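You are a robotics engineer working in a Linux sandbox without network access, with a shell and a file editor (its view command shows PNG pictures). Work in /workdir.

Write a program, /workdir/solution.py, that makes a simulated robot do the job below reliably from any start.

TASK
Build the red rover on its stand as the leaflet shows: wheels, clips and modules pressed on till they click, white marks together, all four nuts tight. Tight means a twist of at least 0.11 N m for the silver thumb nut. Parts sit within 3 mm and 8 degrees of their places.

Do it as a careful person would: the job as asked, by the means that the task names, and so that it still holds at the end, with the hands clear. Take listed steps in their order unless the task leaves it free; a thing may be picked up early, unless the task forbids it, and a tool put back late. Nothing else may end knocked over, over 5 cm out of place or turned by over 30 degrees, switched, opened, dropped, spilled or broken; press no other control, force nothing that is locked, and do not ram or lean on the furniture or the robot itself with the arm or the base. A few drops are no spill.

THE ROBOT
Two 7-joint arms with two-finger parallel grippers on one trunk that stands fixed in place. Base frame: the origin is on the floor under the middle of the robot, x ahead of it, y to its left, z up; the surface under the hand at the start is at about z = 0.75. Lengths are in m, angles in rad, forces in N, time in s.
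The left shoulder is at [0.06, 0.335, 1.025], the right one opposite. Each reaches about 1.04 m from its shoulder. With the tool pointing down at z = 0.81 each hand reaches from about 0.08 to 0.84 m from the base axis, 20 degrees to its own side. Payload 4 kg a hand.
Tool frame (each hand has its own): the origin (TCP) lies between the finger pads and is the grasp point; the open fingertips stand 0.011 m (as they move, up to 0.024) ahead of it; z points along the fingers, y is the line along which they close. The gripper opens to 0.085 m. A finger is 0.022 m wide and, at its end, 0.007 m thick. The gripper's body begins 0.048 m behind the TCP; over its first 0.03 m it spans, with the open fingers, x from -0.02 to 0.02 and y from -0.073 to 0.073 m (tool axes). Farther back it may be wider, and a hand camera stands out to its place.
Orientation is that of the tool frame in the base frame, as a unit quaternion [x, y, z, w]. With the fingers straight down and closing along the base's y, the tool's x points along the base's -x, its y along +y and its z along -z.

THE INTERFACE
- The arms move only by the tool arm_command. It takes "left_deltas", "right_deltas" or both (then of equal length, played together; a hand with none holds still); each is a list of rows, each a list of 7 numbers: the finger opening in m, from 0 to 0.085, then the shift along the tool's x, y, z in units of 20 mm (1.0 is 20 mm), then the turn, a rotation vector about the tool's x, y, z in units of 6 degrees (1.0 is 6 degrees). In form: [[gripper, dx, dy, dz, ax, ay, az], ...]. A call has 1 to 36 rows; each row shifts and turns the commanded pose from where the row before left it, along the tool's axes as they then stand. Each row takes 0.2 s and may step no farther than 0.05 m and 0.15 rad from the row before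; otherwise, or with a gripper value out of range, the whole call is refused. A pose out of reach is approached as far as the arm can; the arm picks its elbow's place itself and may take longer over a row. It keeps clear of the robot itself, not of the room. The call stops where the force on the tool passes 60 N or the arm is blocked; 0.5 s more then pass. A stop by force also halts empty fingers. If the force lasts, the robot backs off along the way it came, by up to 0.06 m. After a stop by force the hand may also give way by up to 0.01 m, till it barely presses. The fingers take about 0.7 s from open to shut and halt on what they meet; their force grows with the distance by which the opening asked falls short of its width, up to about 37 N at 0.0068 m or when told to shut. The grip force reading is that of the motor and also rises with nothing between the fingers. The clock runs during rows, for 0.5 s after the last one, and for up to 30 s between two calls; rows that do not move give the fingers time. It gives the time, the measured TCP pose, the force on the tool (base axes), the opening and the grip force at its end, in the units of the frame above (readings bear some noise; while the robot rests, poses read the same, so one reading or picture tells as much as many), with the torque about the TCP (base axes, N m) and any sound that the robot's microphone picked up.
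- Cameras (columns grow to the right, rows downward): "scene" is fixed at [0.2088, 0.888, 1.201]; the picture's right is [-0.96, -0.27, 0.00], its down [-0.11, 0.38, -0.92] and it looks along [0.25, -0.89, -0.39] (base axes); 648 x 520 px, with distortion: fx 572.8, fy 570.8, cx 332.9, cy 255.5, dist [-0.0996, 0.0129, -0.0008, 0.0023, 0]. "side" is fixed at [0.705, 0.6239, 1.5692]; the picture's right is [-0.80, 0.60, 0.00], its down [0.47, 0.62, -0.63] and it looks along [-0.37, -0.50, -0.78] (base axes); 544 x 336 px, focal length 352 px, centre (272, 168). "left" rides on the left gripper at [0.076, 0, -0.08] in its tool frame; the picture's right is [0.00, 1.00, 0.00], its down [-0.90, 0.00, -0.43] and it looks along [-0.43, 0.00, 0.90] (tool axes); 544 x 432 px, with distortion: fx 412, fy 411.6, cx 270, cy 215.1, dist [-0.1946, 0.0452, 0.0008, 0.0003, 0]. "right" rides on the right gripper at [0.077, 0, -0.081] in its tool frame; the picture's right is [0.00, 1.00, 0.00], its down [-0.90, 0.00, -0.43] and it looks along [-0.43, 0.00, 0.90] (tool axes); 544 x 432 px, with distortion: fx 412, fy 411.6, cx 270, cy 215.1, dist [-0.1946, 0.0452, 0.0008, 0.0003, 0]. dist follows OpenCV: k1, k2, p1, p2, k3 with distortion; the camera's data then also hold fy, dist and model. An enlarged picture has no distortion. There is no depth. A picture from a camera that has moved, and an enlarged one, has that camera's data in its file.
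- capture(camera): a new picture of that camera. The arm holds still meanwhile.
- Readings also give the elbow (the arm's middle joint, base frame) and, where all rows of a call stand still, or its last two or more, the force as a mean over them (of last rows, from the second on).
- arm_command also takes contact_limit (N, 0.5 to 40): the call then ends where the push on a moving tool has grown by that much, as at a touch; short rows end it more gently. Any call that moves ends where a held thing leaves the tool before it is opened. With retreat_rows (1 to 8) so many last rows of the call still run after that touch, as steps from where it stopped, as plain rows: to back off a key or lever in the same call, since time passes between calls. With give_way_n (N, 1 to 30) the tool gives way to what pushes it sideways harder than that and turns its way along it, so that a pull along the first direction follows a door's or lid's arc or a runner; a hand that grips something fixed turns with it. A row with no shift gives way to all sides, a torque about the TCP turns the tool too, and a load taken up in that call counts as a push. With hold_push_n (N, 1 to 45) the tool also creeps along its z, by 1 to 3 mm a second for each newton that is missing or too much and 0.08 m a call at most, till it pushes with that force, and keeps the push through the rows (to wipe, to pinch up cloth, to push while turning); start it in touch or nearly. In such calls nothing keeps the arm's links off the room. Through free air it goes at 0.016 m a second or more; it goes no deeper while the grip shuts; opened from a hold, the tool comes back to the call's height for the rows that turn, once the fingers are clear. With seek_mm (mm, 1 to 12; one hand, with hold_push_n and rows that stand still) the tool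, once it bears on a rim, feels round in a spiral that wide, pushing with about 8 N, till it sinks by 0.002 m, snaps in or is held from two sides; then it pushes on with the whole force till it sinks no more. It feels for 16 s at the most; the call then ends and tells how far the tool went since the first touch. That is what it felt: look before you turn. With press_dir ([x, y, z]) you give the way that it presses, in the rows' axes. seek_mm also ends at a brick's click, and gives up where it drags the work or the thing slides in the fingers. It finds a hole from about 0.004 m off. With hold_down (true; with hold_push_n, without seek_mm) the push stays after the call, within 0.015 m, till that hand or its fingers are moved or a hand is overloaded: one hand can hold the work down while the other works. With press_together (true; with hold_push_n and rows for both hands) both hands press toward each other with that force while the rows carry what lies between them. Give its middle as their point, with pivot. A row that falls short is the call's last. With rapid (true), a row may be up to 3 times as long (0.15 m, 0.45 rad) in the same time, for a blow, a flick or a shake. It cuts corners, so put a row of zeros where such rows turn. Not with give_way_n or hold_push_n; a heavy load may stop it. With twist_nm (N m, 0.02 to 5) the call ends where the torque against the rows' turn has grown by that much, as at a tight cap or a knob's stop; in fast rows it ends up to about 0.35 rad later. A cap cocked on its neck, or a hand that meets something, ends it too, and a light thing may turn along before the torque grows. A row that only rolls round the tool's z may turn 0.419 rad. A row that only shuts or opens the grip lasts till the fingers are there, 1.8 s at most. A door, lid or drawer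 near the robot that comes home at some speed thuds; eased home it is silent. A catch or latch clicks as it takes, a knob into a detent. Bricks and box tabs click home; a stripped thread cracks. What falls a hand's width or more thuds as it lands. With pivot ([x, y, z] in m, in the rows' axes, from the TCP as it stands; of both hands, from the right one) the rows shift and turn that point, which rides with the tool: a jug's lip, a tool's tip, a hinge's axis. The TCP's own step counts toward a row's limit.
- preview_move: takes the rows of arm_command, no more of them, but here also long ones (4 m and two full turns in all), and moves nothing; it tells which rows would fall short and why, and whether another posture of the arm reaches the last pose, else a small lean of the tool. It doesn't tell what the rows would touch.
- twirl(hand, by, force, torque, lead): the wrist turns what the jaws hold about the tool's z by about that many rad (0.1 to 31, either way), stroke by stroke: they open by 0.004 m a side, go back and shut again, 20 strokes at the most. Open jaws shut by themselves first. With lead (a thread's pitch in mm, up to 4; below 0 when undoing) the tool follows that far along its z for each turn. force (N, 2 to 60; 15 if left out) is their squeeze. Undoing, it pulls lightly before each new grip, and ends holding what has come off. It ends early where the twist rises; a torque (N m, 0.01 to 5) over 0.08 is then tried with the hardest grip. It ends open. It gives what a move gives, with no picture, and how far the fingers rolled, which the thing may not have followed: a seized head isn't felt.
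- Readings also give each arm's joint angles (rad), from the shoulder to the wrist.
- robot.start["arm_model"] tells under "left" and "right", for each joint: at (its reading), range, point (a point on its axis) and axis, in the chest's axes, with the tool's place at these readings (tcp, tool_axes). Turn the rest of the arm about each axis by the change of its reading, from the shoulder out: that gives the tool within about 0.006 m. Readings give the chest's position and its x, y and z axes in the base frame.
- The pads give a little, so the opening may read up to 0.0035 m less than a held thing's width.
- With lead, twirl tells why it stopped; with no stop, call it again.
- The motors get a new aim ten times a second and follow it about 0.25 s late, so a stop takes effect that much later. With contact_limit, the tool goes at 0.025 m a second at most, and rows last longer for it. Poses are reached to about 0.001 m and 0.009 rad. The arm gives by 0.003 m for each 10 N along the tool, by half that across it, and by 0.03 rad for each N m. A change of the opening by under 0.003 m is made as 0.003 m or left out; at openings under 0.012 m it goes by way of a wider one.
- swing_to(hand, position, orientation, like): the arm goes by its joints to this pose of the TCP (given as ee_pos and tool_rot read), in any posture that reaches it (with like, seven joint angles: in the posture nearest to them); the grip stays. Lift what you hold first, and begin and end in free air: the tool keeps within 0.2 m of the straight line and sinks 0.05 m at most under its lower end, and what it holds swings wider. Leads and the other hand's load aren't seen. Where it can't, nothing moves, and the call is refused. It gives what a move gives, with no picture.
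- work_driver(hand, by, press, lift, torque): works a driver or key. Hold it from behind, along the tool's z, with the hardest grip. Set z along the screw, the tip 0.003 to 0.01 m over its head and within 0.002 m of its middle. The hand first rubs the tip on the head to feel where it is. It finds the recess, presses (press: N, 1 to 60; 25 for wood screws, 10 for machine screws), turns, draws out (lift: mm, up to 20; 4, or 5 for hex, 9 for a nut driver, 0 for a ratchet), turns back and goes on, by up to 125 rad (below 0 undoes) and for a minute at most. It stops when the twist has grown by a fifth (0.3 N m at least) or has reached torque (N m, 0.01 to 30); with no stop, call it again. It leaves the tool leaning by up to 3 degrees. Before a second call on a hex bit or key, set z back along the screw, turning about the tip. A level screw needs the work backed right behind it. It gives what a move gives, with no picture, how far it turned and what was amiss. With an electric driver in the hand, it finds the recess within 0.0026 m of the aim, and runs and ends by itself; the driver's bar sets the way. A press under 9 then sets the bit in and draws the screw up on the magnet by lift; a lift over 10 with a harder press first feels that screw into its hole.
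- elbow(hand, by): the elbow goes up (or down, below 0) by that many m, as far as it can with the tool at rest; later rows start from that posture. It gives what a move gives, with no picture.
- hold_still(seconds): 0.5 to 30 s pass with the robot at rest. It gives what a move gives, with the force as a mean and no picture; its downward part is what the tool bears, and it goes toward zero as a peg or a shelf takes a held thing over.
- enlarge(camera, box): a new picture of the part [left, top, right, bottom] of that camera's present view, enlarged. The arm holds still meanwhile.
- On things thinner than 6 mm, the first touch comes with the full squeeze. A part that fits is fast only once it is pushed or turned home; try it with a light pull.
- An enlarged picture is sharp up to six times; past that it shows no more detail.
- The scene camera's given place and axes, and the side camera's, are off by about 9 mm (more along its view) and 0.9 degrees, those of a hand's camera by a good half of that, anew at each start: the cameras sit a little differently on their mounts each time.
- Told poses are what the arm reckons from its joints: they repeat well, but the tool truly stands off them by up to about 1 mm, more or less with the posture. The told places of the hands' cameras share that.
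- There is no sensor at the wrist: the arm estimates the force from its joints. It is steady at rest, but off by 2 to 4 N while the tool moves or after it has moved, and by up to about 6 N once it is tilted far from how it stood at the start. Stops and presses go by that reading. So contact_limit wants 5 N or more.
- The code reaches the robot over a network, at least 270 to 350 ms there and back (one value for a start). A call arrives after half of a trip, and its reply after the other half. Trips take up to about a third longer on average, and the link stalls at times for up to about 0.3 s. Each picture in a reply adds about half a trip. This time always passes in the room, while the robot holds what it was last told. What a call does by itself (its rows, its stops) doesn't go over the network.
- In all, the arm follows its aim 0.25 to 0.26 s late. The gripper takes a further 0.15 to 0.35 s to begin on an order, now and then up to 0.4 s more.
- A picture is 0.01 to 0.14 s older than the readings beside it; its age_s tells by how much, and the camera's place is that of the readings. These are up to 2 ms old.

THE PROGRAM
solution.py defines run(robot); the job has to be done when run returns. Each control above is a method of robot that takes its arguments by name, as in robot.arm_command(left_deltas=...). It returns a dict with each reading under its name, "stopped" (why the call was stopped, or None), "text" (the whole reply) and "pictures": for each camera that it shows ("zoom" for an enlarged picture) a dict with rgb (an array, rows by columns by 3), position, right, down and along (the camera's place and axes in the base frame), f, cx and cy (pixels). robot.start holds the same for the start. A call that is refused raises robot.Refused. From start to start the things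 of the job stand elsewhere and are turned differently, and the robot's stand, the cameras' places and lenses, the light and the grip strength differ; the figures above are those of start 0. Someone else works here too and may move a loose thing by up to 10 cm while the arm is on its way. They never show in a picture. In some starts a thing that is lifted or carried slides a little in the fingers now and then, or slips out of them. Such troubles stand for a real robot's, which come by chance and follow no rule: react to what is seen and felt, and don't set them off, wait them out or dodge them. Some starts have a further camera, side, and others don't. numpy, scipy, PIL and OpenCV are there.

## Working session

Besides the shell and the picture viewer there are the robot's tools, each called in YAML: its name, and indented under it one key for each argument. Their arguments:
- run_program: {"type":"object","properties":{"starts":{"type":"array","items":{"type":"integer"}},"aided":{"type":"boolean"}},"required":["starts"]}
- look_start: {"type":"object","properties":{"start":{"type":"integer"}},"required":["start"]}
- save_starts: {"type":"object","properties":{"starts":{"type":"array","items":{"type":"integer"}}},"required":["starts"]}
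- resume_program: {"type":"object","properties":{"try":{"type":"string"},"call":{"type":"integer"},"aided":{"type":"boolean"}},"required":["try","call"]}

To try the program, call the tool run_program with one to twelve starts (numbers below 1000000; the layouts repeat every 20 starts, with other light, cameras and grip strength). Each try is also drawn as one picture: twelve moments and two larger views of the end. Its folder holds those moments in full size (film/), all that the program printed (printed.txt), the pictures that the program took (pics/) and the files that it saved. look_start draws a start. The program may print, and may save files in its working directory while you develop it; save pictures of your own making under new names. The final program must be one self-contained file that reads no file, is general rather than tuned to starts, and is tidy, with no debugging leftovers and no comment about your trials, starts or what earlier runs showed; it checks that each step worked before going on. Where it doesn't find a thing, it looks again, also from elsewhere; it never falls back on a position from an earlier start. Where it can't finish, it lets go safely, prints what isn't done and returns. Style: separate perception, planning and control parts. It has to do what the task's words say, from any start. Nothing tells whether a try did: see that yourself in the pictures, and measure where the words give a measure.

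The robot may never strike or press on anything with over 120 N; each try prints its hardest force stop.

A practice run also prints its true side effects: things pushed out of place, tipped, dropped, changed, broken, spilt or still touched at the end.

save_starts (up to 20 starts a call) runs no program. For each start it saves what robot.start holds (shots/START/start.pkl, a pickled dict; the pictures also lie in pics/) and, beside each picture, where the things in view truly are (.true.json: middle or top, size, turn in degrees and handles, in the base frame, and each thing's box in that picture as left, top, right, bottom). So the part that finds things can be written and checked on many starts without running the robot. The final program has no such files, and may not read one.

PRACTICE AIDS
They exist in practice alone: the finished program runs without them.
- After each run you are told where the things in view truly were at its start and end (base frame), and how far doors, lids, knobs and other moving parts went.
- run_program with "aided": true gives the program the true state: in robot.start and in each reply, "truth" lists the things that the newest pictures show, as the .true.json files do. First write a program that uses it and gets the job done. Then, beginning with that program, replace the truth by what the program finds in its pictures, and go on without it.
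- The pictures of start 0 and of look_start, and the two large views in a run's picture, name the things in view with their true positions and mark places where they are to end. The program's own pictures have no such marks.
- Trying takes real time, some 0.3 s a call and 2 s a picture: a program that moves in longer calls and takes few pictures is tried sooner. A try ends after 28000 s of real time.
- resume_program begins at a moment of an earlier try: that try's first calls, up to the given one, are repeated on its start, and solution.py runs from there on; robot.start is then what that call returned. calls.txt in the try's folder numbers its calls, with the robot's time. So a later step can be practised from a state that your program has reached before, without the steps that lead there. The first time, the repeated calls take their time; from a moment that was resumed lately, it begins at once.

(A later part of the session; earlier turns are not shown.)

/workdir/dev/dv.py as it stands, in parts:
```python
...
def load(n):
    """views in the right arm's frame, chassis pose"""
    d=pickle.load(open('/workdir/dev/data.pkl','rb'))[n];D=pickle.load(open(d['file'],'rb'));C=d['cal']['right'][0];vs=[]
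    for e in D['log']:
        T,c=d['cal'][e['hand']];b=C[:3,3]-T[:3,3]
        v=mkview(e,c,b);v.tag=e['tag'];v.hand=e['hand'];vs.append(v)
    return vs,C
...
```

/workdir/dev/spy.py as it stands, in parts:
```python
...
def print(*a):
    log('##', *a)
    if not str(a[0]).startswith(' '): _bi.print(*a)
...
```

```bash
cd /workdir; cat dev/spy.py dev/mk.py dev/build.py dev/dv.py dev/fv.py; ls runs runs/012_start0
```

```text
# ---- development harness (never part of the final program) ----
import pickle as _pk, time as _tm, traceback as _tb, base64 as _b64, builtins as _bi
np.set_printoptions(precision=1, suppress=True, linewidth=200)
_LOG = open('log.txt', 'w', buffering=1)
_FITS = []
def log(*a): _bi.print(*a, file=_LOG)
def print(*a):
    log('##', *a)
    if not str(a[0]).startswith(' '): _bi.print(*a)
def _tl(T): return '%.0f' % (math.acos(min(1, -T[2, 2])) / DEG) + ('^' if T[2, 0] > .1 else 'v' if T[2, 0] < -.1 else '')
class Spy:
    def __init__(self, robot, n0=0):
        self._r, self.n, self.start, self.Refused, self.pics = robot, n0, robot.start, robot.Refused, 0
    def __getattr__(self, name):
        f = getattr(self._r, name)
        def call(**k):
            side = k.get('hand') or k.get('camera') or ('left' if 'left_deltas' in k else 'right')
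            self.n += 1
            try: r = f(**k)
            except self.Refused as x:
                log(self.n, name, side, 'REFUSED', str(x)[:200]); raise
            opts = {a: (np.round(b, 2).tolist()) for a, b in k.items() if a not in ('hand', 'camera', 'position', 'orientation', 'like') and 'deltas' not in a}
            s = ''
            if name == 'arm_command':
                rows = np.array(k[side + '_deltas']); s = 'x%d op%.0f d%s ' % (len(rows), rows[0, 0] / MM, rows[:, 1:4].sum(0) * 20)
            if side + '_ee_pos' in r:
                s += 't%.0f p%s F%s w%.1f g%.0f' % (r['clock'], np.array(r[side + '_ee_pos']) / MM, np.array(r[side + '_wrist_force']), r[side + '_grip_width'] / MM, r[side + '_grip_force'])
            extra = [l for l in r['text'].split('\n') if l.strip() and not l.startswith(('clock', 'left_', 'right_', 'chest', 'left joints', 'right joints'))] if name != 'capture' else []
            if name == 'capture': self.pics += 1; s += 'pic%d' % self.pics
            if name != 'hold_still' or extra: log(self.n, name[:5], side[0].upper(), s, opts or '', r['stopped'] or '', ' / '.join(extra)[:400])
            return r
        return call
def _keep(tag, view, items):
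    v = copy.copy(view).forget(); v.blockers = [(round(s.high[2] * 1e6), T) for s, T in v.blockers]
    v.__class__ = _Plain; d = dict(v.__dict__)
    d['blockers'] = [(next(o for o in range(90) if fingers(o) is s), T) for s, T in view.blockers]
    _FITS.append((tag, SPY.n, d, items))
class _Plain: pass
def _wrap():
    g = globals()
    def sight_(kind, T, view, *a, f=sight):
        r = f(kind, T, view, *a); log('   sight', kind.name, '%.2f' % r[0], twist_between(T, r[1]) * 1e3); _keep('sight', view, [(kind.name, T), (kind.name, r[1])]); return r
    def held_(kind, T, view, tool, f=sight_held):
        r = f(kind, T, view, tool); log('   held', kind.name, '%.2f' % r[0], 'tool axes', (twist_between(T, r[1]).reshape(2, 3) @ tool[:3, :3]).ravel() * 1e3); _keep('held', view, [(kind.name, T), (kind.name, r[1])]); return r
    def seat_(seat, goal, view, *a, f=seen_seat):
        r = f(seat, goal, view, *a); log('   seat', twist_between(goal, r) * 1e3); return r
    g.update(sight=sight_, sight_held=held_, seen_seat=seat_)
    def next_move(self, seats, f=Planner.next_move):
        _save(); t = _tm.time(); m = f(self, seats)
        if m.cost < math.inf: log(f"=== {m.part.kind.name} {'seat %s' % (m.seat.T[:3, 3] / MM) if m.seat else 'STAGE'} {'RL'[m.hand]} cost {m.cost:.1f} w{m.width/MM:.0f} open{np.array(m.openings)/MM} {_tl(m.start@m.grip)}>{_tl(m.goal@m.grip)} from {m.start[:3,3]/MM} to {m.goal[:3,3]/MM} ({_tm.time()-t:.0f}s)")
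        return m
    Planner.next_move = next_move
    def move(self, *goals, f=Arm.move, **k):
        r = f(self, *goals, **k); log('      err', twist_between(goals[-1], self.T) * 1e3); return r
    Arm.move = move
    def capture(self, f=Arm.capture):
        v = f(self); _keep('pic', v, []); return v
    Arm.capture = capture
_STATES = {}
def _save():
    B = BUILDER; seats = [s for st in B.steps for s in st]; b = B.bench
    _STATES[SPY.n] = dict(chassis=b.chassis, tray=b.tray, leaflet=b.leaflet, centre=B.scout.centre,
        parts=[dict(p.__dict__, kind=p.kind.name, seat=seats.index(p.seat) if p.seat else None) for p in b.parts],
        arms=[dict(correction=a.correction, bias=a.bias, opening=a.opening, parked=a.parked) for a in B.scout.arms], start={k: v for k, v in START.items() if k in ('arm_model', 'chest position', 'chest axes')})
    _pk.dump(_STATES, open('states.pkl', 'wb'))
def _restore(B, S):
    seats = [s for st in B.steps for s in st]; b = B.scout.bench = Bench(S['chassis']); b.tray, b.leaflet, B.scout.centre = S['tray'], S['leaflet'], S['centre']
    for p, d in zip(b.parts, S['parts']): p.__dict__.update(d, kind=p.kind, seat=None if d['seat'] is None else seats[d['seat']])
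    for a, d in zip(B.scout.arms, S['arms']): a.__dict__.update(d); a.note(SPY.start)
    B.scout.planner = Planner(b, [a.chain for a in B.scout.arms])
RESUME = None
_run = run
def run(robot):
    global SPY, START, Builder, red_spot
    S = RESUME and _pk.loads(_b64.b64decode(RESUME[1]))
    SPY = Spy(robot, RESUME[0] if S else 0); _wrap()
    if S:
        SPY.start = {'pictures': {}, **S['start'], **robot._r.hold_still(seconds=.5)} if False else {'pictures': {}, **SPY.hold_still(seconds=.5), **S['start']}
        red_spot = lambda views: S['centre']
    START = SPY.start
    class B(Builder):
        def __init__(self, robot):
            global BUILDER
            super().__init__(robot); BUILDER = self
            if S: _restore(self, S)
    Builder = B
    t = _tm.time()
    try: _run(SPY)
    except BaseException:
        log(_tb.format_exc()); _bi.print('CRASH', _tb.format_exc()[-400:])
    finally:
        log('real %.0f s, cpu %.0f s' % (_tm.time() - t, _tm.process_time()))
        _pk.dump(_FITS, open('fits.pkl', 'wb'))
"""python3 dev/mk.py [run_folder call] [extra.py]: dev build, optionally resuming from a saved state"""
import sys,subprocess,pickle,base64,glob
a=sys.argv[1:];extra=[x for x in a if x.endswith('.py')];a=[x for x in a if not x.endswith('.py')]
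subprocess.run(['python3','/workdir/dev/build.py','/workdir/dev/spy.py',*extra],check=True)
if a:
    S=pickle.load(open(glob.glob(f'/workdir/runs/{a[0]}*/states.pkl')[0],'rb'));n=int(a[1])
    assert n in S,sorted(S)
    t=open('/workdir/solution.py').read().replace('RESUME = None',f'RESUME = ({n}, "{base64.b64encode(pickle.dumps(S[n])).decode()}")')
    open('/workdir/solution.py','w').write(t)
"""python3 dev/build.py [extra.py ...]: concatenate src/*.py (and dev extras) into solution.py"""
import sys,glob,re
parts=[]
for f in sorted(glob.glob('/workdir/src/[a-z]_*.py'))+sys.argv[1:]:
    t=re.sub(r'^from [a-z]_\w+ import \*\n+','',open(f).read(),flags=re.M)
    parts.append(t.strip('\n'))
open('/workdir/solution.py','w').write('\n\n\n'.join(parts)+'\n')
compile(open('/workdir/solution.py').read(),'solution.py','exec')
print(sum(p.count('\n')+3 for p in parts),'lines')
import sys,pickle,time,glob,json;sys.path[:0]=['/workdir']
import importlib
from solution import *
from PIL import Image,ImageDraw
np.set_printoptions(precision=3,suppress=True,linewidth=200)
def overlay(view,items,box=None,k=3,col=[(255,0,255),(0,255,255),(255,255,0),(0,255,0)],label=None):
    """items: (solid,T); box in px"""
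    im=Image.fromarray(view.rgb)
    if box is None: box=(0,0,*view.size)
    box=[int(b) for b in box]
    im=im.crop(box);im=im.resize((int(im.width*k),int(im.height*k)),Image.BICUBIC);d=ImageDraw.Draw(im)
    for i,(s,T) in enumerate(items):
        o=outline_of(s,T,view,most=600)
        for p in (view.project(apply(T,o.points))-box[:2]+.5)*k: d.ellipse([p[0]-.8,p[1]-.8,p[0]+.8,p[1]+.8],fill=col[i%len(col)])
    if label: d.text((3,3),label,fill=(255,0,255))
    return im
def around(view,solid,T,pad=.012):
    c=apply(T,solid.middle);p=view.project(c);r=(solid.radius+pad)*view.scale(c);return (p[0]-r,p[1]-r,p[0]+r,p[1]+r)
def tile(ims,cols,out='/workdir/view/a.png',size=None):
    if size: ims=[i.resize((size,int(size*i.height/i.width)),Image.LANCZOS) for i in ims]
    w=max(i.width for i in ims);h=max(i.height for i in ims);M=Image.new('RGB',(w*min(cols,len(ims)),h*((len(ims)+cols-1)//cols)))
    for k,i in enumerate(ims): M.paste(i,((k%cols)*w,(k//cols)*h))
    M.save(out)
def load(n):
    """views in the right arm's frame, chassis pose"""
    d=pickle.load(open('/workdir/dev/data.pkl','rb'))[n];D=pickle.load(open(d['file'],'rb'));C=d['cal']['right'][0];vs=[]
    for e in D['log']:
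        T,c=d['cal'][e['hand']];b=C[:3,3]-T[:3,3]
        v=mkview(e,c,b);v.tag=e['tag'];v.hand=e['hand'];vs.append(v)
    return vs,C
def truth(n): return json.load(open(f'/workdir/shots/{n%20}/pics/000_scene.true.json'))['things']
def ortho(vs,C,level,xr=(-260,260),yr=(-600,600),res=.8):
    xs,ys=np.arange(*xr,res)*MM,np.arange(*yr,res)*MM
    g=apply(C,np.stack([*np.meshgrid(xs,ys,indexing='ij'),np.full((len(xs),len(ys)),level)],-1));st=[]
    for v in vs:
        p=v.project(g).astype(np.float32);im=cv2.remap(v.rgb,p[...,0],p[...,1],cv2.INTER_LINEAR).astype(np.float32)
        ok=v.inside(p)&~((p[...,1]>270)&(np.abs(p[...,0]-272)>110));im[~ok]=np.nan;st.append(im)
    return np.array(st)
def mkview(e,c=None,b=0):
    R=(View(e['pic']).told@inv(CAMERA_IN_TOOL))[:3,:3];T=pose(e['T'][:3,3]+b,R)
    return View(e['pic'],apply(T,CAMERA_IN_TOOL[:3,3]),c,[(fingers(85),T)])
def state(run,n=None):
    """bench, chains, steps from a dev run's saved state"""
    A=pickle.load(open(glob.glob(f'/workdir/runs/{run}*/states.pkl')[0],'rb'));S=A[max(A) if n is None else n]
    steps=leaflet_steps();seats=[s for st in steps for s in st];b=Bench(S['chassis']);b.tray,b.leaflet=S['tray'],S['leaflet']
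    for p,d in zip(b.parts,S['parts']): p.__dict__.update(d,kind=p.kind,seat=None if d['seat'] is None else seats[d['seat']])
    st=S['start'];chains=[Chain(st['arm_model'][s],pose(st['chest position'],np.transpose(st['chest axes']))) for s in('right','left')]
    return b,chains,steps
KINDS={k.name:k for k in KIT}
def fits(run):
    out=[]
    for tag,n,d,items in pickle.load(open(glob.glob(f'/workdir/runs/{run}*/fits.pkl')[0],'rb')):
        v=View.__new__(View);v.__dict__.update(d);v.blockers=[(fingers(o),T) for o,T in d['blockers']]
        out.append((tag,n,v,[(KINDS[k],T) for k,T in items]))
    return out
"""python3 fv.py run n1 n2 ... : overlays of the fits at these calls (raw | fitted)"""
from dv import *
F=fits(sys.argv[1]);ims=[];pad=float(os.environ.get('PAD',.015)) if (os:=__import__('os')) else 0
for n in map(int,sys.argv[2:]):
    E=[f for f in F if f[1]==n];f=next((f for f in E if f[3]),E[0]);v=f[2]
    if f[3]:
        k,T=f[3][-1];b=around(v,k.solid,T,pad);s=420/(b[2]-b[0])
        ims+=[overlay(v,[],b,s,label=f'{n} {f[0]}'),overlay(v,[(k.solid,T)],b,s)]
    else: ims.append(overlay(v,[],(56,0,488,432),420/432,label=f'{n}'))
tile(ims,int(os.environ.get('COLS',4)))
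runs:
002_start0
003_start0
004_start5
005_start1
006_start5
007_start0
008_start0
008_start4
009_start0
009_start4
010_start1
010_start10
010_start2
010_start3
010_start5
010_start6
010_start7
010_start8
010_start9
011_start0
011_start1
011_start2
012_start0

runs/012_start0:
calls.txt
film
film.png
fits.pkl
log.txt
pics
printed.txt
solution.py
states.pkl
```

```bash
cd /workdir; sed -n 1,200p runs/012_start0/log.txt | cut -c1-330
```

```text
=== motor STAGE R cost 7.9 w65 open[77. 73.] 0>0 from [303.1  10.7 759.3] to [ 715.1 -350.9  759.3] (12s)
73 swing L t290 p[ 298.9  551.  1099.1] F[ 0.5 -1.9 -0.8] w84.8 g0   
74 swing R t297 p[298.9  11.1 853.2] F[ 1.4 -1.  -1.1] w85.3 g0   
76 captu R pic1   
   sight motor 0.59 [0.4 0.  0.2 4.7 0.7 6.4]
77 arm_c R x1 op77 d[0. 0. 0.] t301 p[299.1  11.  853.4] F[ 1.4 -1.  -1. ] w77.2 g0   
78 arm_c R x1 op77 d[ 0.3 -0.6 19.7] t302 p[299.9  12.3 833.9] F[ 0.8  0.4 -0.3] w77.2 g0   
      err [ 0.3  1.   0.2  2.1  0.2 -0.7]
79 arm_c R x2 op77 d[-0.2  1.1 55.2] t305 p[299.   10.9 778.7] F[0.2 0.3 0.5] w77.2 g0 {'contact_limit': 8}  
      err [-0.6 -0.4  0.   2.1  0.2 -0.7]
80 arm_c R x1 op0 d[0. 0. 0.] t307 p[299.3  11.1 779.2] F[-0.3  0.5  1.9] w64.8 g37   
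81 arm_c R x3 op0 d[  -0.    -0.2 -100. ] t309 p[299.3  11.  879.6] F[ 0.4 -1.3 -3.4] w64.8 g37   
      err [ 0.  -0.1  0.4  0.   0.   0. ]
82 swing R t311 p[403.1 -78.5 878.6] F[-0.5  0.2  0.6] w64.8 g37   
83 swing R t313 p[ 507.8 -167.9  879.2] F[-1.9 -0.1 -1.2] w64.8 g37   
84 swing R t315 p[ 612.  -257.7  878.5] F[-0.8 -0.2 -0.2] w64.8 g36   
85 swing R t317 p[ 716.5 -347.8  878.8] F[-0.3  1.3  0.2] w64.8 g37   
86 arm_c R x2 op0 d[-0.8 -0.1 54.8] t318 p[ 717.4 -346.6  824. ] F[ 0.3  0.1 -0.8] w64.8 g37   
      err [ 0.4  0.5  0.  -6.3 -2.   0.7]
88 captu R pic2   
   held motor 0.60 tool axes [ 0.2  0.2 -0.3 -0.8  7.6  0.3]
89 arm_c R x2 op0 d[ 0.9  0.2 35.7] t322 p[ 717.1 -347.2  788.8] F[ 2.  -0.5 -1.3] w64.8 g36   
      err [-0.1  0.   0.1 -2.2 -3.2  0.4]
91 captu R pic3   
   held motor 0.61 tool axes [0.  0.  0.  0.6 6.2 0.9]
92 arm_c R x1 op0 d[ 0.4 -0.  11.6] t325 p[ 717.8 -347.2  779.1] F[-0.3 -1.5  2.8] w64.8 g36 {'contact_limit': 6}  
      err [ 0.7  0.1  1.8  0.1  1.7 -2.2]
93 arm_c R x1 op73 d[0. 0. 0.] t326 p[ 716.7 -347.5  777.1] F[ 1.5 -2.  -0.7] w74.0 g0   
94 arm_c R x2 op73 d[ -1.6   0.3 -75. ] t328 p[ 717.3 -347.4  852.7] F[ 0.  -0.1 -2.2] w74.0 g0   
      err [0.6 0.1 0.6 0.  0.  0. ]
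=== motor seat [-33.5  46.   11.2] R cost 4.1 w65 open[77. 73.] 60^>30v from [ 715.7 -350.8  759.6] to [493.6 -76.9 791.4] (0s)
95 arm_c R x1 op85 d[0. 0. 0.] t329 p[ 717.6 -347.3  852.3] F[ 0.3 -0.1 -1.4] w84.8 g0   
96 arm_c R x1 op85 d[ -0.3   0.1 -15. ] t330 p[ 717.3 -347.3  866.8] F[-0.7 -1.4 -0.8] w84.8 g0   
      err [-0.3  0.  -0.5  0.   0.   0. ]
97 swing R t344 p[ 706.6 -367.2  867.6] F[-1.2  2.2 -1.1] w84.8 g0   
98 arm_c R x1 op85 d[-11.2  -0.2   6.8] t345 p[ 706.4 -366.3  854.5] F[-0.1 -0.3 -1.4] w84.8 g0   
      err [-0.1  0.4 -0.  -4.9 -0.2 -0.8]
100 captu R pic4   
   sight motor 0.57 [-0.4  0.9 -0.2 -0.2 -1.7 -1.3]
101 arm_c R x1 op77 d[0. 0. 0.] t348 p[ 706.4 -366.4  854.2] F[-0.2 -0.2 -1.5] w76.8 g0   
102 arm_c R x1 op77 d[-17.   -0.6  10.3] t349 p[ 706.8 -366.6  834.5] F[ 0.1  0.5 -0.8] w76.8 g0   
      err [ 0.8 -0.8  0.2 -4.4 -4.6  1.9]
103 arm_c R x2 op77 d[-47.6  -1.3  27.9] t352 p[ 705.4 -365.   778.8] F[ 0.5 -0.5 -0.3] w76.8 g0 {'contact_limit': 8}  
      err [-0.6  0.8 -0.5  6.6 -0.3  1.2]
104 arm_c R x1 op0 d[0. 0. 0.] t354 p[ 705.3 -365.2  779.3] F[ 0.3 -0.3 -0.2] w64.8 g37   
105 arm_c R x3 op0 d[ 86.8  -0.2 -49.6] t356 p[ 705.  -364.3  879.5] F[ 1.4  0.  -1.3] w64.8 g37   
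      err [-0.3  0.9  0.2  1.5  0.9  0.9]
106 swing R t362 p[ 599.3 -231.   879.3] F[ 0.4 -0.1 -0.7] w64.8 g37   
107 swing R t368 p[494.5 -96.4 879.4] F[ 0.5 -1.  -1.2] w64.8 g37   
108 arm_c R x1 op0 d[11.4 -0.  19.1] t369 p[494.8 -97.1 856.9] F[ 0.8 -1.3 -0.1] w64.8 g37   
      err [ 0.3 -0.3 -0.3  1.8  0.3  0.2]
110 captu R pic5   
   held motor 0.61 tool axes [-0.2 -1.   0.6  0.  -9.  -5.1]
   seat [ 0.   0.1  0.5 -1.4  0.4 -0. ]
111 arm_c R x2 op0 d[16.4  1.1 29.5] t373 p[493.1 -96.7 823. ] F[ 0.6 -0.1  2.5] w64.8 g36   
      err [-0.5  0.2 -0.3  1.   3.3  4.7]
113 captu R pic6   
   held motor 0.52 tool axes [ 0.2 -0.1 -0.2  0.9 -3.3  2.6]
   seat [ 0.   0.1  0.3 -0.2 -0.   0.5]
114 arm_c R x1 op0 d[ 6.5 -0.4 12.4] t376 p[493.8 -96.6 810.9] F[-0.4 -1.9  4.3] w64.8 g37 {'contact_limit': 10}  
      err [ 0.2 -0.2  1.4 -0.  -1.3 -7.2]
##    missing -0.1
115 arm_c R x1 op73 d[0. 0. 0.] t378 p[493.7 -96.6 810.8] F[ 0.1 -1.8  0.5] w74.0 g0   
116 arm_c R x2 op73 d[-36.4   0.2 -65.6] t379 p[493.5 -97.1 883.8] F[ 1.6 -0.1 -1.1] w74.0 g0   
      err [-0.2 -0.5 -2.  -1.4 -1.4 -0.4]
117 arm_c R x1 op85 d[0. 0. 0.] t380 p[493.3 -96.7 884.5] F[ 1.4 -0.8 -1.2] w84.8 g0   
119 captu R pic7   
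##    inspect (0.5328349842973379, 1.0) [-0.1 -1.   0.4  6.3  1.2 -7.8]
=== clip seat [-36. -46.   0.] L cost 1.5 w26 open[37.6 33.6] 12>0 from [ 319.6 -205.   752.7] to [496.1  15.1 780.2] (1s)
120 swing R t390 p[ 300.1 -549.8 1100.2] F[ 0.7  0.6 -0.2] w84.8 g0   
121 swing L t396 p[ 310.6 -202.3  863.1] F[ 0.1 -1.6  0.6] w84.8 g0   
123 captu L pic8   
   sight clip 0.65 [ 0.3  0.4  0.  -9.6 15.6  1.9]
124 arm_c L x1 op38 d[0. 0. 0.] t400 p[ 310.7 -202.3  863.4] F[-0.1 -1.9  0.3] w38.0 g0   
125 arm_c L x1 op38 d[-0.6  3.5 19.8] t401 p[ 311.6 -202.3  842.9] F[ 0.3 -1.9  0.5] w38.0 g0   
      err [-0.  -0.5 -0.4 -2.  -5.8  4.7]
126 arm_c L x2 op38 d[-0.9 11.3 53.4] t404 p[ 311.3 -201.4  788.2] F[-0.9 -1.6  0. ] w38.0 g0 {'contact_limit': 8}  
      err [-0.3  0.4 -0.1 -1.3  4.  -4. ]
127 arm_c L x1 op0 d[0. 0. 0.] t406 p[ 311.5 -201.3  788.8] F[-0.3 -1.4  0.1] w25.6 g37   
128 arm_c L x2 op0 d[  0.2  -9.8 -49. ] t408 p[ 310.3 -202.   838.7] F[ 0.2 -2.  -0.4] w25.6 g37   
      err [-1.2 -0.7 -0.1 -1.9 -1.2  2.7]
129 swing L t413 p[494.9  15.6 878.9] F[-0.2 -2.  -0.5] w25.6 g37   
131 captu L pic9   
   held clip 0.58 tool axes [-0.7  0.2 -0.2  2.4  5.   3.3]
   seat [ 0.8  0.1  0.7 -0.3 -0.2 -2.3]
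132 arm_c L x2 op0 d[ 1.4 -0.7 34.3] t416 p[496.2  16.  844.2] F[ 0.6 -0.5 -0.7] w25.6 g37   
      err [0.1 0.1 0.3 2.2 2.1 5.7]
134 captu L pic10   
   held clip 0.59 tool axes [-0.6  0.1  0.7 -2.7 -1.   1.4]
   seat [ 0.  -0.1  0.2  0.7  0.1 -0.4]
135 arm_c L x1 op0 d[ 0.8  0.1 -0.7] t419 p[496.5  15.9 845. ] F[ 0.2  0.4 -1.4] w25.6 g37   
      err [-0.2  0.   0.2 -1.1  3.  -3.3]
136 arm_c L x1 op0 d[ 0.4 -0.2 28.1] t421 p[496.6  15.4 822.6] F[ 0.  -0.8 -0.5] w25.6 g37 {'contact_limit': 10} stopped in row 1 (left hand): the force on the tool changed by as much as was asked; the commanded pose now lies on the row's line, as far along as the tool got stopped in row 1 (left hand): the force on the tool chan
      err [-0.1 -0.5  5.7 -1.1 -7.  -1.3]
##    missing 4.2
137 arm_c L x6 op0 d[0. 0. 0.] t423 p[497.1  15.  822.5] F[-5.8  5.1 20.9] w25.6 g37 {'hold_push_n': 20, 'press_dir': [-0.0, -0.01, 1.0]}  
##    pressed 20 missing 4.1
138 arm_c L x6 op0 d[0. 0. 0.] t425 p[497.6  14.9 822.4] F[-7.4  5.1 32.9] w25.6 g37 {'hold_push_n': 32, 'press_dir': [-0.01, -0.01, 1.0]}  
##    pressed 32 missing 4.0
139 arm_c L x6 op0 d[0. 0. 0.] t427 p[497.9  14.7 822.2] F[-11.    8.1  44.9] w25.6 g36 {'hold_push_n': 45, 'press_dir': [-0.01, -0.01, 1.0]}  
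##    pressed 45 missing 3.8
140 arm_c L x1 op34 d[0. 0. 0.] t430 p[499.2  14.8 822.1] F[-0.2 -1.1  0. ] w33.5 g0   
141 arm_c L x2 op34 d[  0.9   0.6 -75. ] t431 p[497.6  16.2 870.2] F[ 0.4 -1.7 -1. ] w33.5 g0   
      err [ -1.6   1.4 -26.9   2.   14.   -0. ]
142 arm_c L x1 op85 d[0. 0. 0.] t433 p[497.9  15.4 870.3] F[ 1.  -0.6 -0.2] w85.3 g0   
144 captu L pic11   
##    inspect (0.3341967598468574, 0.9148936170212766) [-0.2 -1.3 -1.2 -9.3 -8.5 -1.1]
=== clip seat [-36.  46.   0.] R cost 1.4 w26 open[37.6 33.6] 20v>15v from [317.8 -72.3 751.7] to [496.1 -76.9 780.2] (0s)
145 swing L t440 p[ 298.8  550.9 1099.6] F[-0.8 -0.9  0.3] w85.3 g0   
146 swing R t445 p[311.1 -67.  863.9] F[-0.1  0.4  0.8] w84.8 g0   
148 captu R pic12   
   sight clip 0.70 [ 0.5  0.6  0.2  8.5 20.5 88.9]
=== clip seat [-36.  46.   0.] L cost 1.3 w26 open[37.6 33.6] 10>0 from [318.3 -71.7 751.8] to [496.1 -76.9 780.2] (0s)
149 swing R t453 p[ 299.5 -549.7 1100.2] F[ 1.8 -0.5  0.7] w84.8 g0   
150 swing L t458 p[310.7 -69.3 859.7] F[ 0.3 -1.3  0.4] w85.3 g0   
152 captu L pic13   
   sight clip 0.43 [ -2.8   3.5  -2.   59.  171.2  96.5]
=== clip seat [-36.  46.   0.] R cost 1.6 w26 open[37.6 33.6] 15v>15v from [315.4 -68.1 749.8] to [496.1 -76.9 780.2] (0s)
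153 swing L t466 p[ 298.3  550.8 1099.8] F[ 0.9 -1.5 -0.8] w85.3 g0   
154 swing R t470 p[315.8 -64.3 868. ] F[ 1.6 -1.4  0.1] w84.8 g0   
156 captu R pic14   
   sight clip 0.33 [ -1.2  -2.1   0.    0.2   0.2 -72.3]
157 arm_c R x1 op38 d[0. 0. 0.] t474 p[316.  -64.7 868.2] F[ 1.  -0.9 -0.9] w37.6 g0   
158 arm_c R x1 op38 d[ 2.8 -0.5 20.2] t475 p[315.1 -67.4 846.9] F[ 2.1 -0.5  1.3] w37.6 g0   
      err [ 0.  -0.3 -1.  -1.4 -1.2  3.7]
159 arm_c R x2 op38 d[14.3 -0.2 52. ] t478 p[314.6 -67.5 793.9] F[1.8 0.3 1. ] w37.6 g0 {'contact_limit': 8}  
      err [-0.5 -0.4  1.   1.6  0.5 -2.2]
160 arm_c R x1 op0 d[0. 0. 0.] t480 p[314.9 -66.6 795.2] F[0.6 0.9 3.2] w26.8 g36   
161 arm_c R x3 op0 d[-25.6   0.  -96.7] t482 p[314.9 -67.1 894.4] F[1.5 0.1 1.8] w26.8 g36   
      err [ 0.  -0.5 -0.8  1.6  1.2 -0.2]
162 swing R t485 p[499.7 -76.7 895.1] F[-1.4 -0.9  1. ] w26.8 g37   
163 arm_c R x1 op0 d[ 2.2 -0.   7.9] t486 p[500.2 -76.7 886.9] F[ 0.  -0.3  1.7] w26.8 g36   
      err [ 0.4 -0.1 -0.  -3.9 -2.5  0.7]
165 captu R pic15   
   held clip 0.37 tool axes [ -1.5   0.1  -0.7 -14.2  -6.8  17.1]
   seat [ 0.6 -0.1  0.5 -0.1  0.1 -1.4]
166 arm_c R x2 op0 d[10.4  0.8 34.2] t489 p[501.6 -77.2 850.7] F[-0.6 -0.5  1.2] w26.8 g37   
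      err [ 0.1  0.1 -0.7 -2.7  0.3 -3.2]
168 captu R pic16   
   held clip 0.36 tool axes [ -1.4   0.3   0.2 -10.4 -78.4   5.7]
   seat [-0.1 -0.1  0.2  0.  -1.4 -0.1]
169 arm_c R x1 op0 d[-2.1  0.6 -0.1] t492 p[499.3 -78.  851.6] F[-0.8 -0.2 -0.1] w26.8 g37   
      err [ 0.  -0.4 -0.1  4.7  3.5  6.4]
170 arm_c R x1 op0 d[ 4.8  0.5 27.3] t494 p[499.8 -77.  844.8] F[-1.7  0.4 -0.7] w26.0 g37 {'contact_limit': 10} stopped in row 1 (right hand): the force on the tool changed by as much as was asked; the commanded pose now lies on the row's line, as far along as the tool got stopped in row 1 (right hand): the force on the tool ch
      err [ 0.5  0.6 21.   3.9  1.7 -3.5]
##    missing 19.5
171 arm_c R x6 op0 d[0. 0. 0.] t496 p[500.3 -77.  841.4] F[-4.9 -2.2 19.4] w26.0 g36 {'hold_push_n': 20, 'press_dir': [0.17, 0.03, 0.98]}  
##    pressed 20 missing 16.1
172 arm_c R x6 op0 d[0. 0. 0.] t498 p[500.7 -76.6 841.3] F[-6.7 -2.6 31.2] w26.0 g36 {'hold_push_n': 32, 'press_dir': [0.17, 0.03, 0.99]}  
##    pressed 32 missing 16.0
173 arm_c R x6 op0 d[0. 0. 0.] t500 p[502.2 -75.7 835.6] F[-7.  -4.5 44.7] w25.6 g37 {'hold_push_n': 45, 'press_dir': [0.16, 0.04, 0.99]}  
##    pressed 45 missing 10.3
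174 arm_c R x1 op34 d[0. 0. 0.] t502 p[503.6 -75.8 836.5] F[-1.2 -0.7  1.4] w33.5 g0   
175 arm_c R x2 op34 d[-11.8  -3.1 -74. ] t504 p[500.6 -78.  885.4] F[-0.4 -1.2  1.7] w33.5 g0   
      err [ -3.   -2.2 -26.1  -6.   16.1   0.8]
176 arm_c R x1 op85 d[0. 0. 0.] t506 p[499.8 -77.5 885.8] F[-0.1 -1.4  1.7] w85.3 g0   
178 captu R pic17   
##    inspect (0.2354556812194671, 0.9148936170212766) [ 2.   0.9 -1.2 26.7 20.3 50.3]
=== wheel seat [-55.   66.   11.2] R cost 1.7 w56 open[68.2 64.2] 45v>45^ from [ 383.7 -171.   754.5] to [514.9 -97.9 792.4] (1s)
179 swing R t511 p[ 389.1 -179.1  856.1] F[ 1.  -0.1 -1.3] w85.3 g0   
181 captu R pic18   
   sight wheel 0.77 [ 0.7 -0.2  0.7 -0.7 -0.7 -9.3]
182 arm_c R x1 op68 d[0. 0. 0.] t514 p[ 389.2 -179.1  856.3] F[ 1.1  0.  -1.3] w68.4 g0   
183 arm_c R x1 op68 d[14.3 -0.  13.6] t516 p[ 388.4 -179.5  836.6] F[ 0.1 -0.5  1.4] w68.4 g0   
      err [-1.1 -0.   0.  -0.5 -0.8  2.5]
184 arm_c R x2 op68 d[39.3 -0.9 38.6] t519 p[ 390.  -179.2  780.7] F[ 0.1 -1.6  1.9] w68.4 g0 {'contact_limit': 8}  
      err [ 0.5  0.3 -0.9  0.8  0.2 -7.1]
185 arm_c R x1 op0 d[0. 0. 0.] t521 p[ 389.8 -179.2  781. ] F[ 0.3 -1.6  1.7] w55.5 g36   
186 arm_c R x2 op0 d[-52.9   0.2 -53.1] t522 p[ 390.3 -179.8  856.5] F[ 1.5 -0.6  0.6] w55.5 g37   
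      err [ 0.5 -0.6  0.5 -0.9 -1.6 -0.4]
187 swing R t532 p[ 514.2 -138.2  855.9] F[-0.2 -0.2 -0.6] w55.5 g36   
188 arm_c R x1 op0 d[-13.1   0.3  13.7] t534 p[ 514.2 -137.5  836.5] F[ 0.4 -1.   0.1] w55.5 g36   
      err [-0.1  0.3 -0.4  4.7  2.3  8.3]
190 captu R pic19   
   held wheel 0.64 tool axes [-0.1 -0.3  0.6 -0.5  5.2  0.5]
   seat [ 0.6  0.2  0.8 -0.2  0.  -0. ]
191 arm_c R x2 op0 d[-24.2   1.4  23.2] t537 p[ 515.6 -137.7  803.9] F[ 1.2  0.4 -0.5] w55.5 g36   
      err [ 0.2  0.2  0.5  1.1 -0.7  0.2]
193 captu R pic20   
   held wheel 0.65 tool axes [ 0.1  0.  -0.1 -0.3  1.6  0.3]
   seat [ 0.1  0.5  0.8 -0.1 -0.4  0.8]
194 arm_c R x1 op0 d[11.4 -0.3 11. ] t541 p[ 515.8 -127.3  804.6] F[ 0.6 -1.1  0.8] w55.5 g36 {'contact_limit': 10} stopped in row 1 (right hand): the force on the tool changed by as much as was asked; the commanded pose now lies on the row's line, as far along as the tool got stopped in row 1 (right hand): the force on the tool
      err [ 0.4 -5.4  0.5  2.8 -0.3 -1.1]
##    missing 3.9
195 arm_c R x6 op0 d[0. 0. 0.] t543 p[ 515.9 -118.4  803.4] F[ -4.3 -19.    5.7] w55.5 g36 {'hold_push_n': 20, 'press_dir': [0.71, -0.01, 0.71]}  
##    pressed 20 missing -5.0
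196 arm_c R x6 op0 d[0. 0. 0.] t545 p[518.5 -97.9 807.2] F[ -0.3 -18.8   8.2] w55.5 g37 {'hold_push_n': 32, 'press_dir': [0.72, -0.01, 0.69]}  
##    pressed 32 missing -25.5
197 arm_c R x6 op0 d[0. 0. 0.] t547 p[519.4 -59.5 807.3] F[  0.9 -16.8   9.9] w55.5 g36 {'hold_push_n': 45, 'press_dir': [0.72, -0.02, 0.7]}  
##    pressed 45 missing -63.9
198 arm_c R x1 op64 d[0. 0. 0.] t549 p[518.9 -59.5 807.2] F[ 1.3 -2.4  0.9] w64.3 g0   
199 arm_c R x2 op64 d[ 52.5  -0.1 -53.5] t550 p[515.6 -51.4 880.3] F[ 0.4 -0.5  0. ] w64.3 g0   
      err [-3.3  8.1 -1.9  6.3  3.   7.4]
200 arm_c R x1 op85 d[0. 0. 0.] t552 p[515.7 -51.4 879.9] F[ 0.5 -0.3  0.1] w85.3 g0   
202 captu R pic21   
##    inspect (0.0, 0.0) [0. 0. 0. 0. 0. 0.]
=== wheel seat [-55.  -66.   11.2] L cost 1.7 w56 open[68.2 64.2] 45v>46^ from [440.8 109.3 755.2] to [515.2  34.6 793.6] (0s)
203 swing R t559 p[ 299.6 -550.6 1099.7] F[1.  0.3 0.8] w85.3 g0   
204 swing L t563 p[446.3 117.3 856.3] F[ 0.7 -0.2 -2.6] w85.3 g0   
206 captu L pic22   
```

View /workdir/start0/pics/000_side.png

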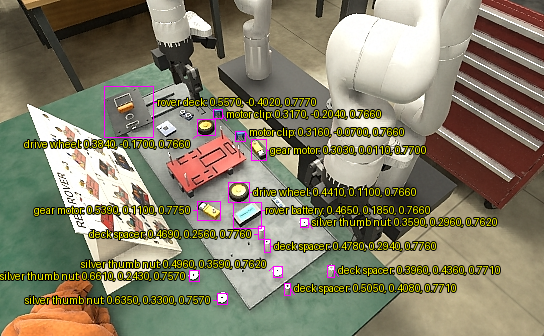

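View /workdir/view/leaflet.png

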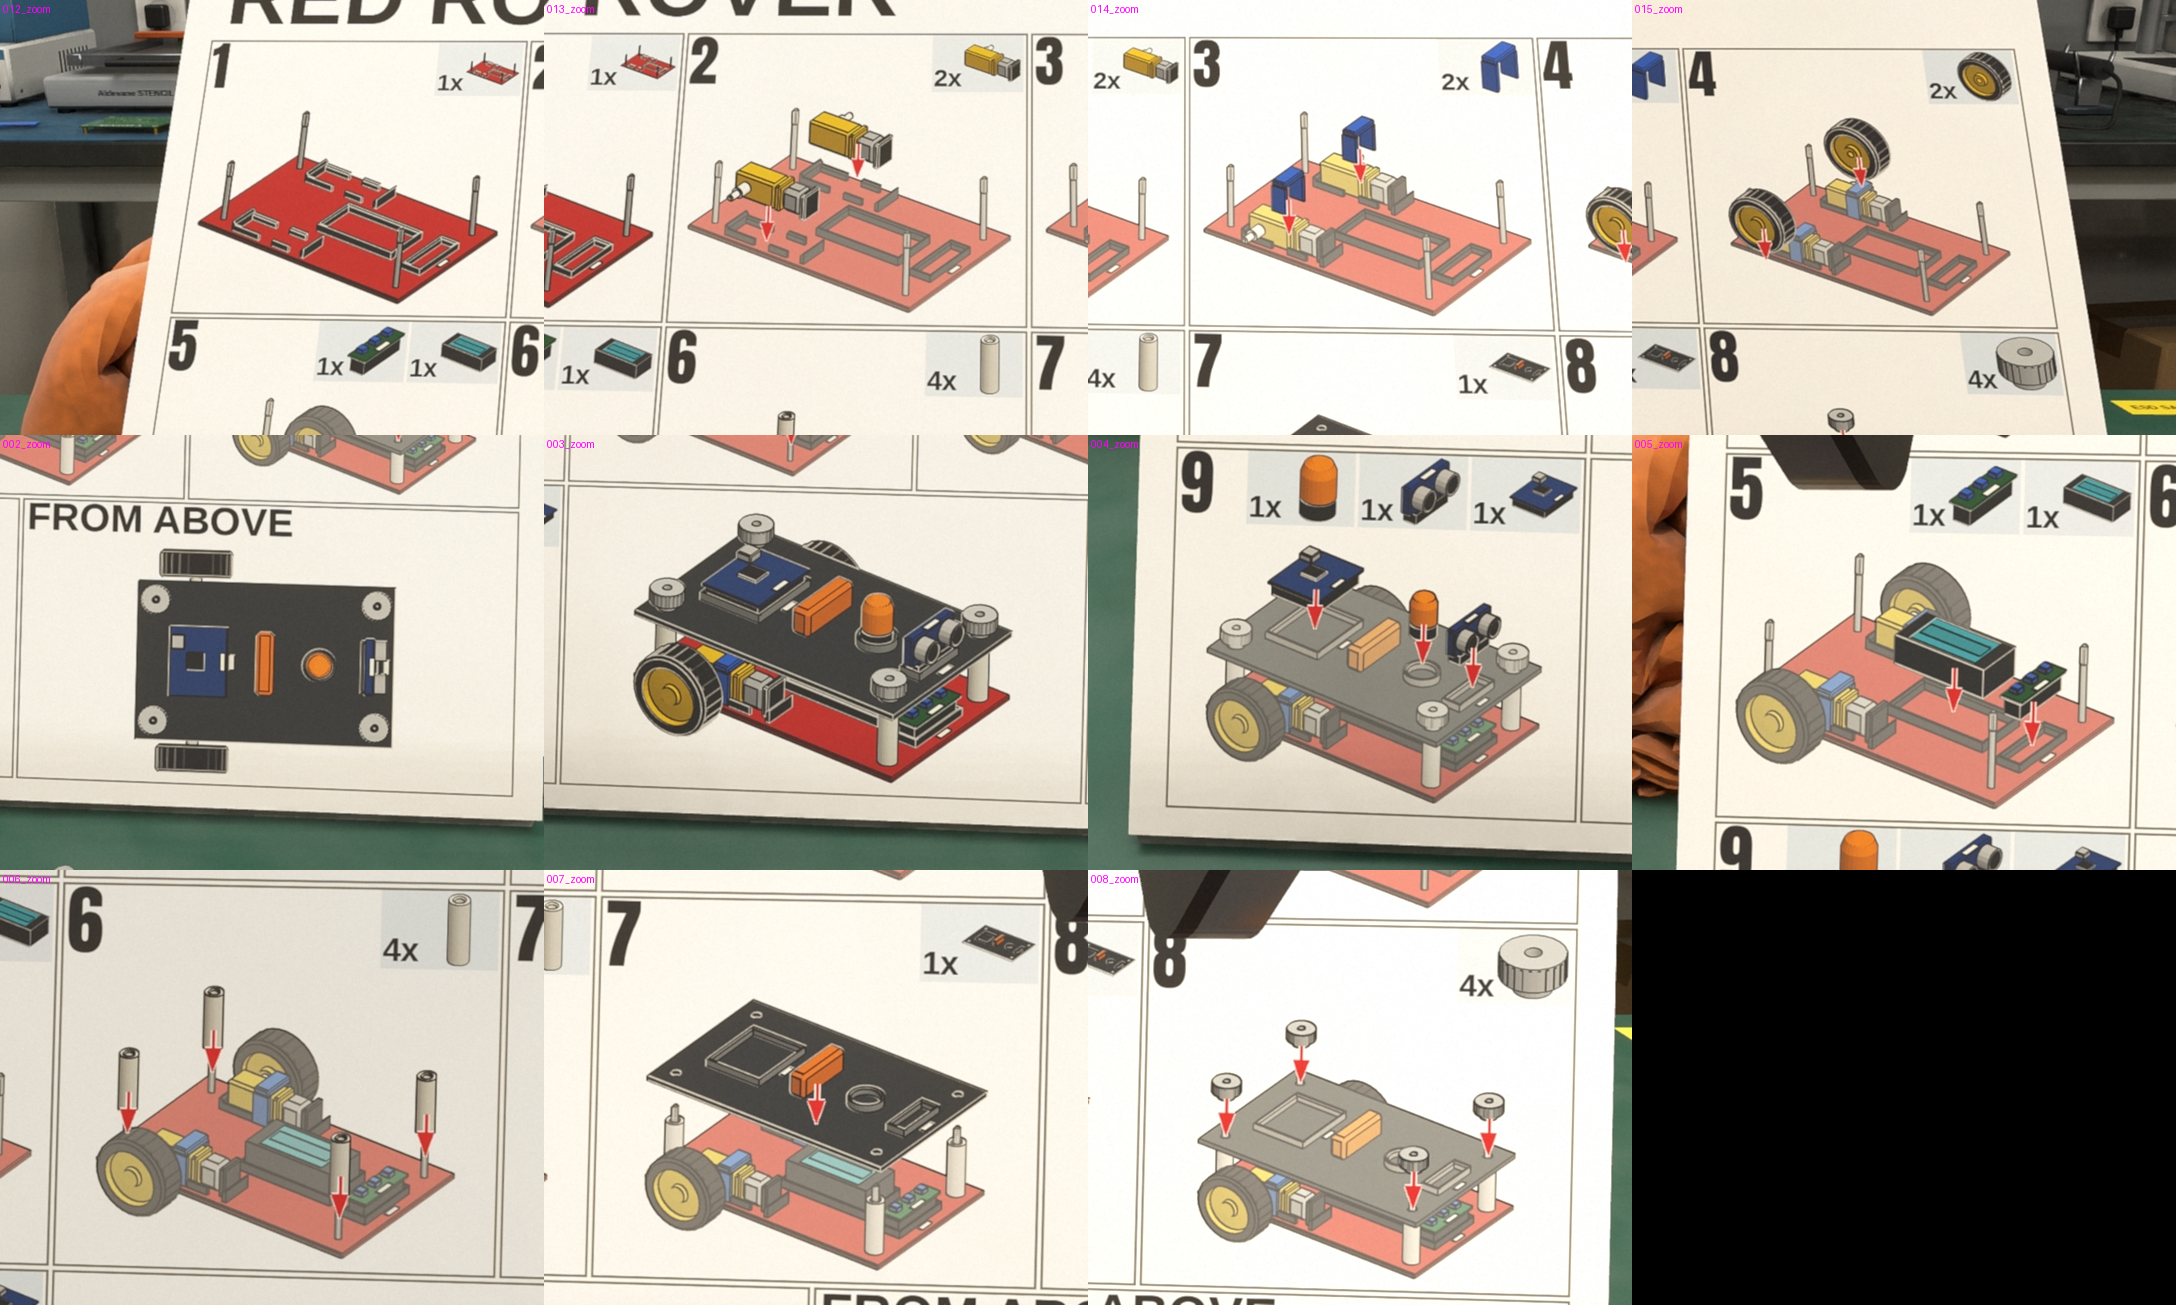

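```bash
cd /workdir; python3 -c "
import json;d=json.load(open('shots/0/pics/000_scene.true.json'));print(d.keys());[print(t) for t in d['things'][:16]]" | cut -c1-400; sed -n 130,145p runs/012_start0/calls.txt | cut -c1-300; nproc; free -g
```

```text
dict_keys(['time_s', 'things'])
{'name': 'gear motor', 'centre': [0.303, 0.011, 0.77], 'size': [0.065, 0.022, 0.039], 'yaw': 82.0, 'tilt': 0, 'foot_top_z': [0.75, 0.789], 'box': [400, 277, 424, 311]}
{'name': 'gear motor', 'centre': [0.539, 0.11, 0.775], 'size': [0.065, 0.022, 0.039], 'yaw': -70.0, 'tilt': 0, 'foot_top_z': [0.755, 0.794], 'box': [254, 290, 269, 317]}
{'name': 'rover battery', 'centre': [0.465, 0.185, 0.766], 'size': [0.068, 0.034, 0.022], 'yaw': 180.0, 'tilt': 0, 'foot_top_z': [0.755, 0.777], 'box': [264, 316, 314, 345]}
{'name': 'deck spacer', 'centre': [0.505, 0.408, 0.771], 'size': [0.013, 0.013, 0.042], 'yaw': -57.0, 'tilt': 0, 'foot_top_z': [0.75, 0.792], 'box': [190, 395, 204, 430]}
{'name': 'deck spacer', 'centre': [0.396, 0.436, 0.771], 'size': [0.013, 0.013, 0.042], 'yaw': -84.0, 'tilt': 0, 'foot_top_z': [0.75, 0.792], 'box': [268, 428, 282, 465]}
{'name': 'deck spacer', 'centre': [0.469, 0.256, 0.776], 'size': [0.013, 0.013, 0.042], 'yaw': 40.0, 'tilt': 0, 'foot_top_z': [0.755, 0.797], 'box': [265, 333, 276, 364]}
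{'name': 'deck spacer', 'centre': [0.478, 0.294, 0.776], 'size': [0.013, 0.013, 0.042], 'yaw': 83.0, 'tilt': 0, 'foot_top_z': [0.755, 0.797], 'box': [248, 346, 260, 378]}
{'name': 'rover deck', 'centre': [0.557, -0.402, 0.777], 'size': [0.2, 0.126, 0.024], 'yaw': 80.0, 'tilt': 6, 'foot_top_z': [0.756, 0.797], 'box': [291, 196, 371, 224]}
{'name': 'drive wheel', 'centre': [0.384, -0.17, 0.766], 'size': [0.056, 0.056, 0.022], 'yaw': -70.0, 'tilt': 0, 'foot_top_z': [0.755, 0.777], 'box': [371, 241, 399, 260]}
{'name': 'drive wheel', 'centre': [0.441, 0.11, 0.766], 'size': [0.056, 0.056, 0.022], 'yaw': 32.0, 'tilt': 0, 'foot_top_z': [0.755, 0.777], 'box': [301, 297, 336, 324]}
{'name': 'motor clip', 'centre': [0.317, -0.204, 0.766], 'size': [0.012, 0.026, 0.028], 'yaw': -105.0, 'tilt': 12, 'foot_top_z': [0.75, 0.783], 'box': [412, 239, 429, 257]}
{'name': 'motor clip', 'centre': [0.316, -0.07, 0.766], 'size': [0.012, 0.026, 0.028], 'yaw': -104.0, 'tilt': 12, 'foot_top_z': [0.75, 0.783], 'box': [402, 264, 421, 281]}
{'name': 'silver thumb nut', 'centre': [0.635, 0.33, 0.757], 'size': [0.022, 0.022, 0.014], 'yaw': -138.0, 'tilt': 0, 'foot_top_z': [0.75, 0.764], 'box': [131, 361, 148, 377]}
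{'name': 'silver thumb nut', 'centre': [0.496, 0.359, 0.762], 'size': [0.022, 0.022, 0.014], 'yaw': -88.0, 'tilt': 0, 'foot_top_z': [0.755, 0.769], 'box': [213, 387, 231, 404]}
{'name': 'silver thumb nut', 'centre': [0.661, 0.243, 0.757], 'size': [0.022, 0.022, 0.014], 'yaw': 122.0, 'tilt': 0, 'foot_top_z': [0.75, 0.764], 'box': [148, 329, 164, 343]}
{'name': 'silver thumb nut', 'centre': [0.359, 0.296, 0.762], 'size': [0.022, 0.022, 0.014], 'yaw': -14.0, 'tilt': 0, 'foot_top_z': [0.755, 0.769], 'box': [330, 376, 348, 393]}
130 414.0 s hold_still
131 414.4 s capture
132 415.9 s arm_command
133 417.2 s hold_still
134 417.6 s capture
135 418.9 s arm_command
136 421.2 s arm_command
137 423.3 s arm_command
138 425.3 s arm_command
139 427.4 s arm_command
140 429.9 s arm_command
141 431.1 s arm_command
142 433.2 s arm_command
143 434.6 s hold_still
144 434.9 s capture
145 439.9 s swing_to
2
               total        used        free      shared  buff/cache   available
Mem:               3           0           3           0           0           3
Swap:              0           0           0
```

```bash
cd /workdir; export OMP_NUM_THREADS=1; python3 dev/build.py; cd dev; PAD=.02 python3 fv.py 012 134 144 148 193
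```

```text
1991 lines
```

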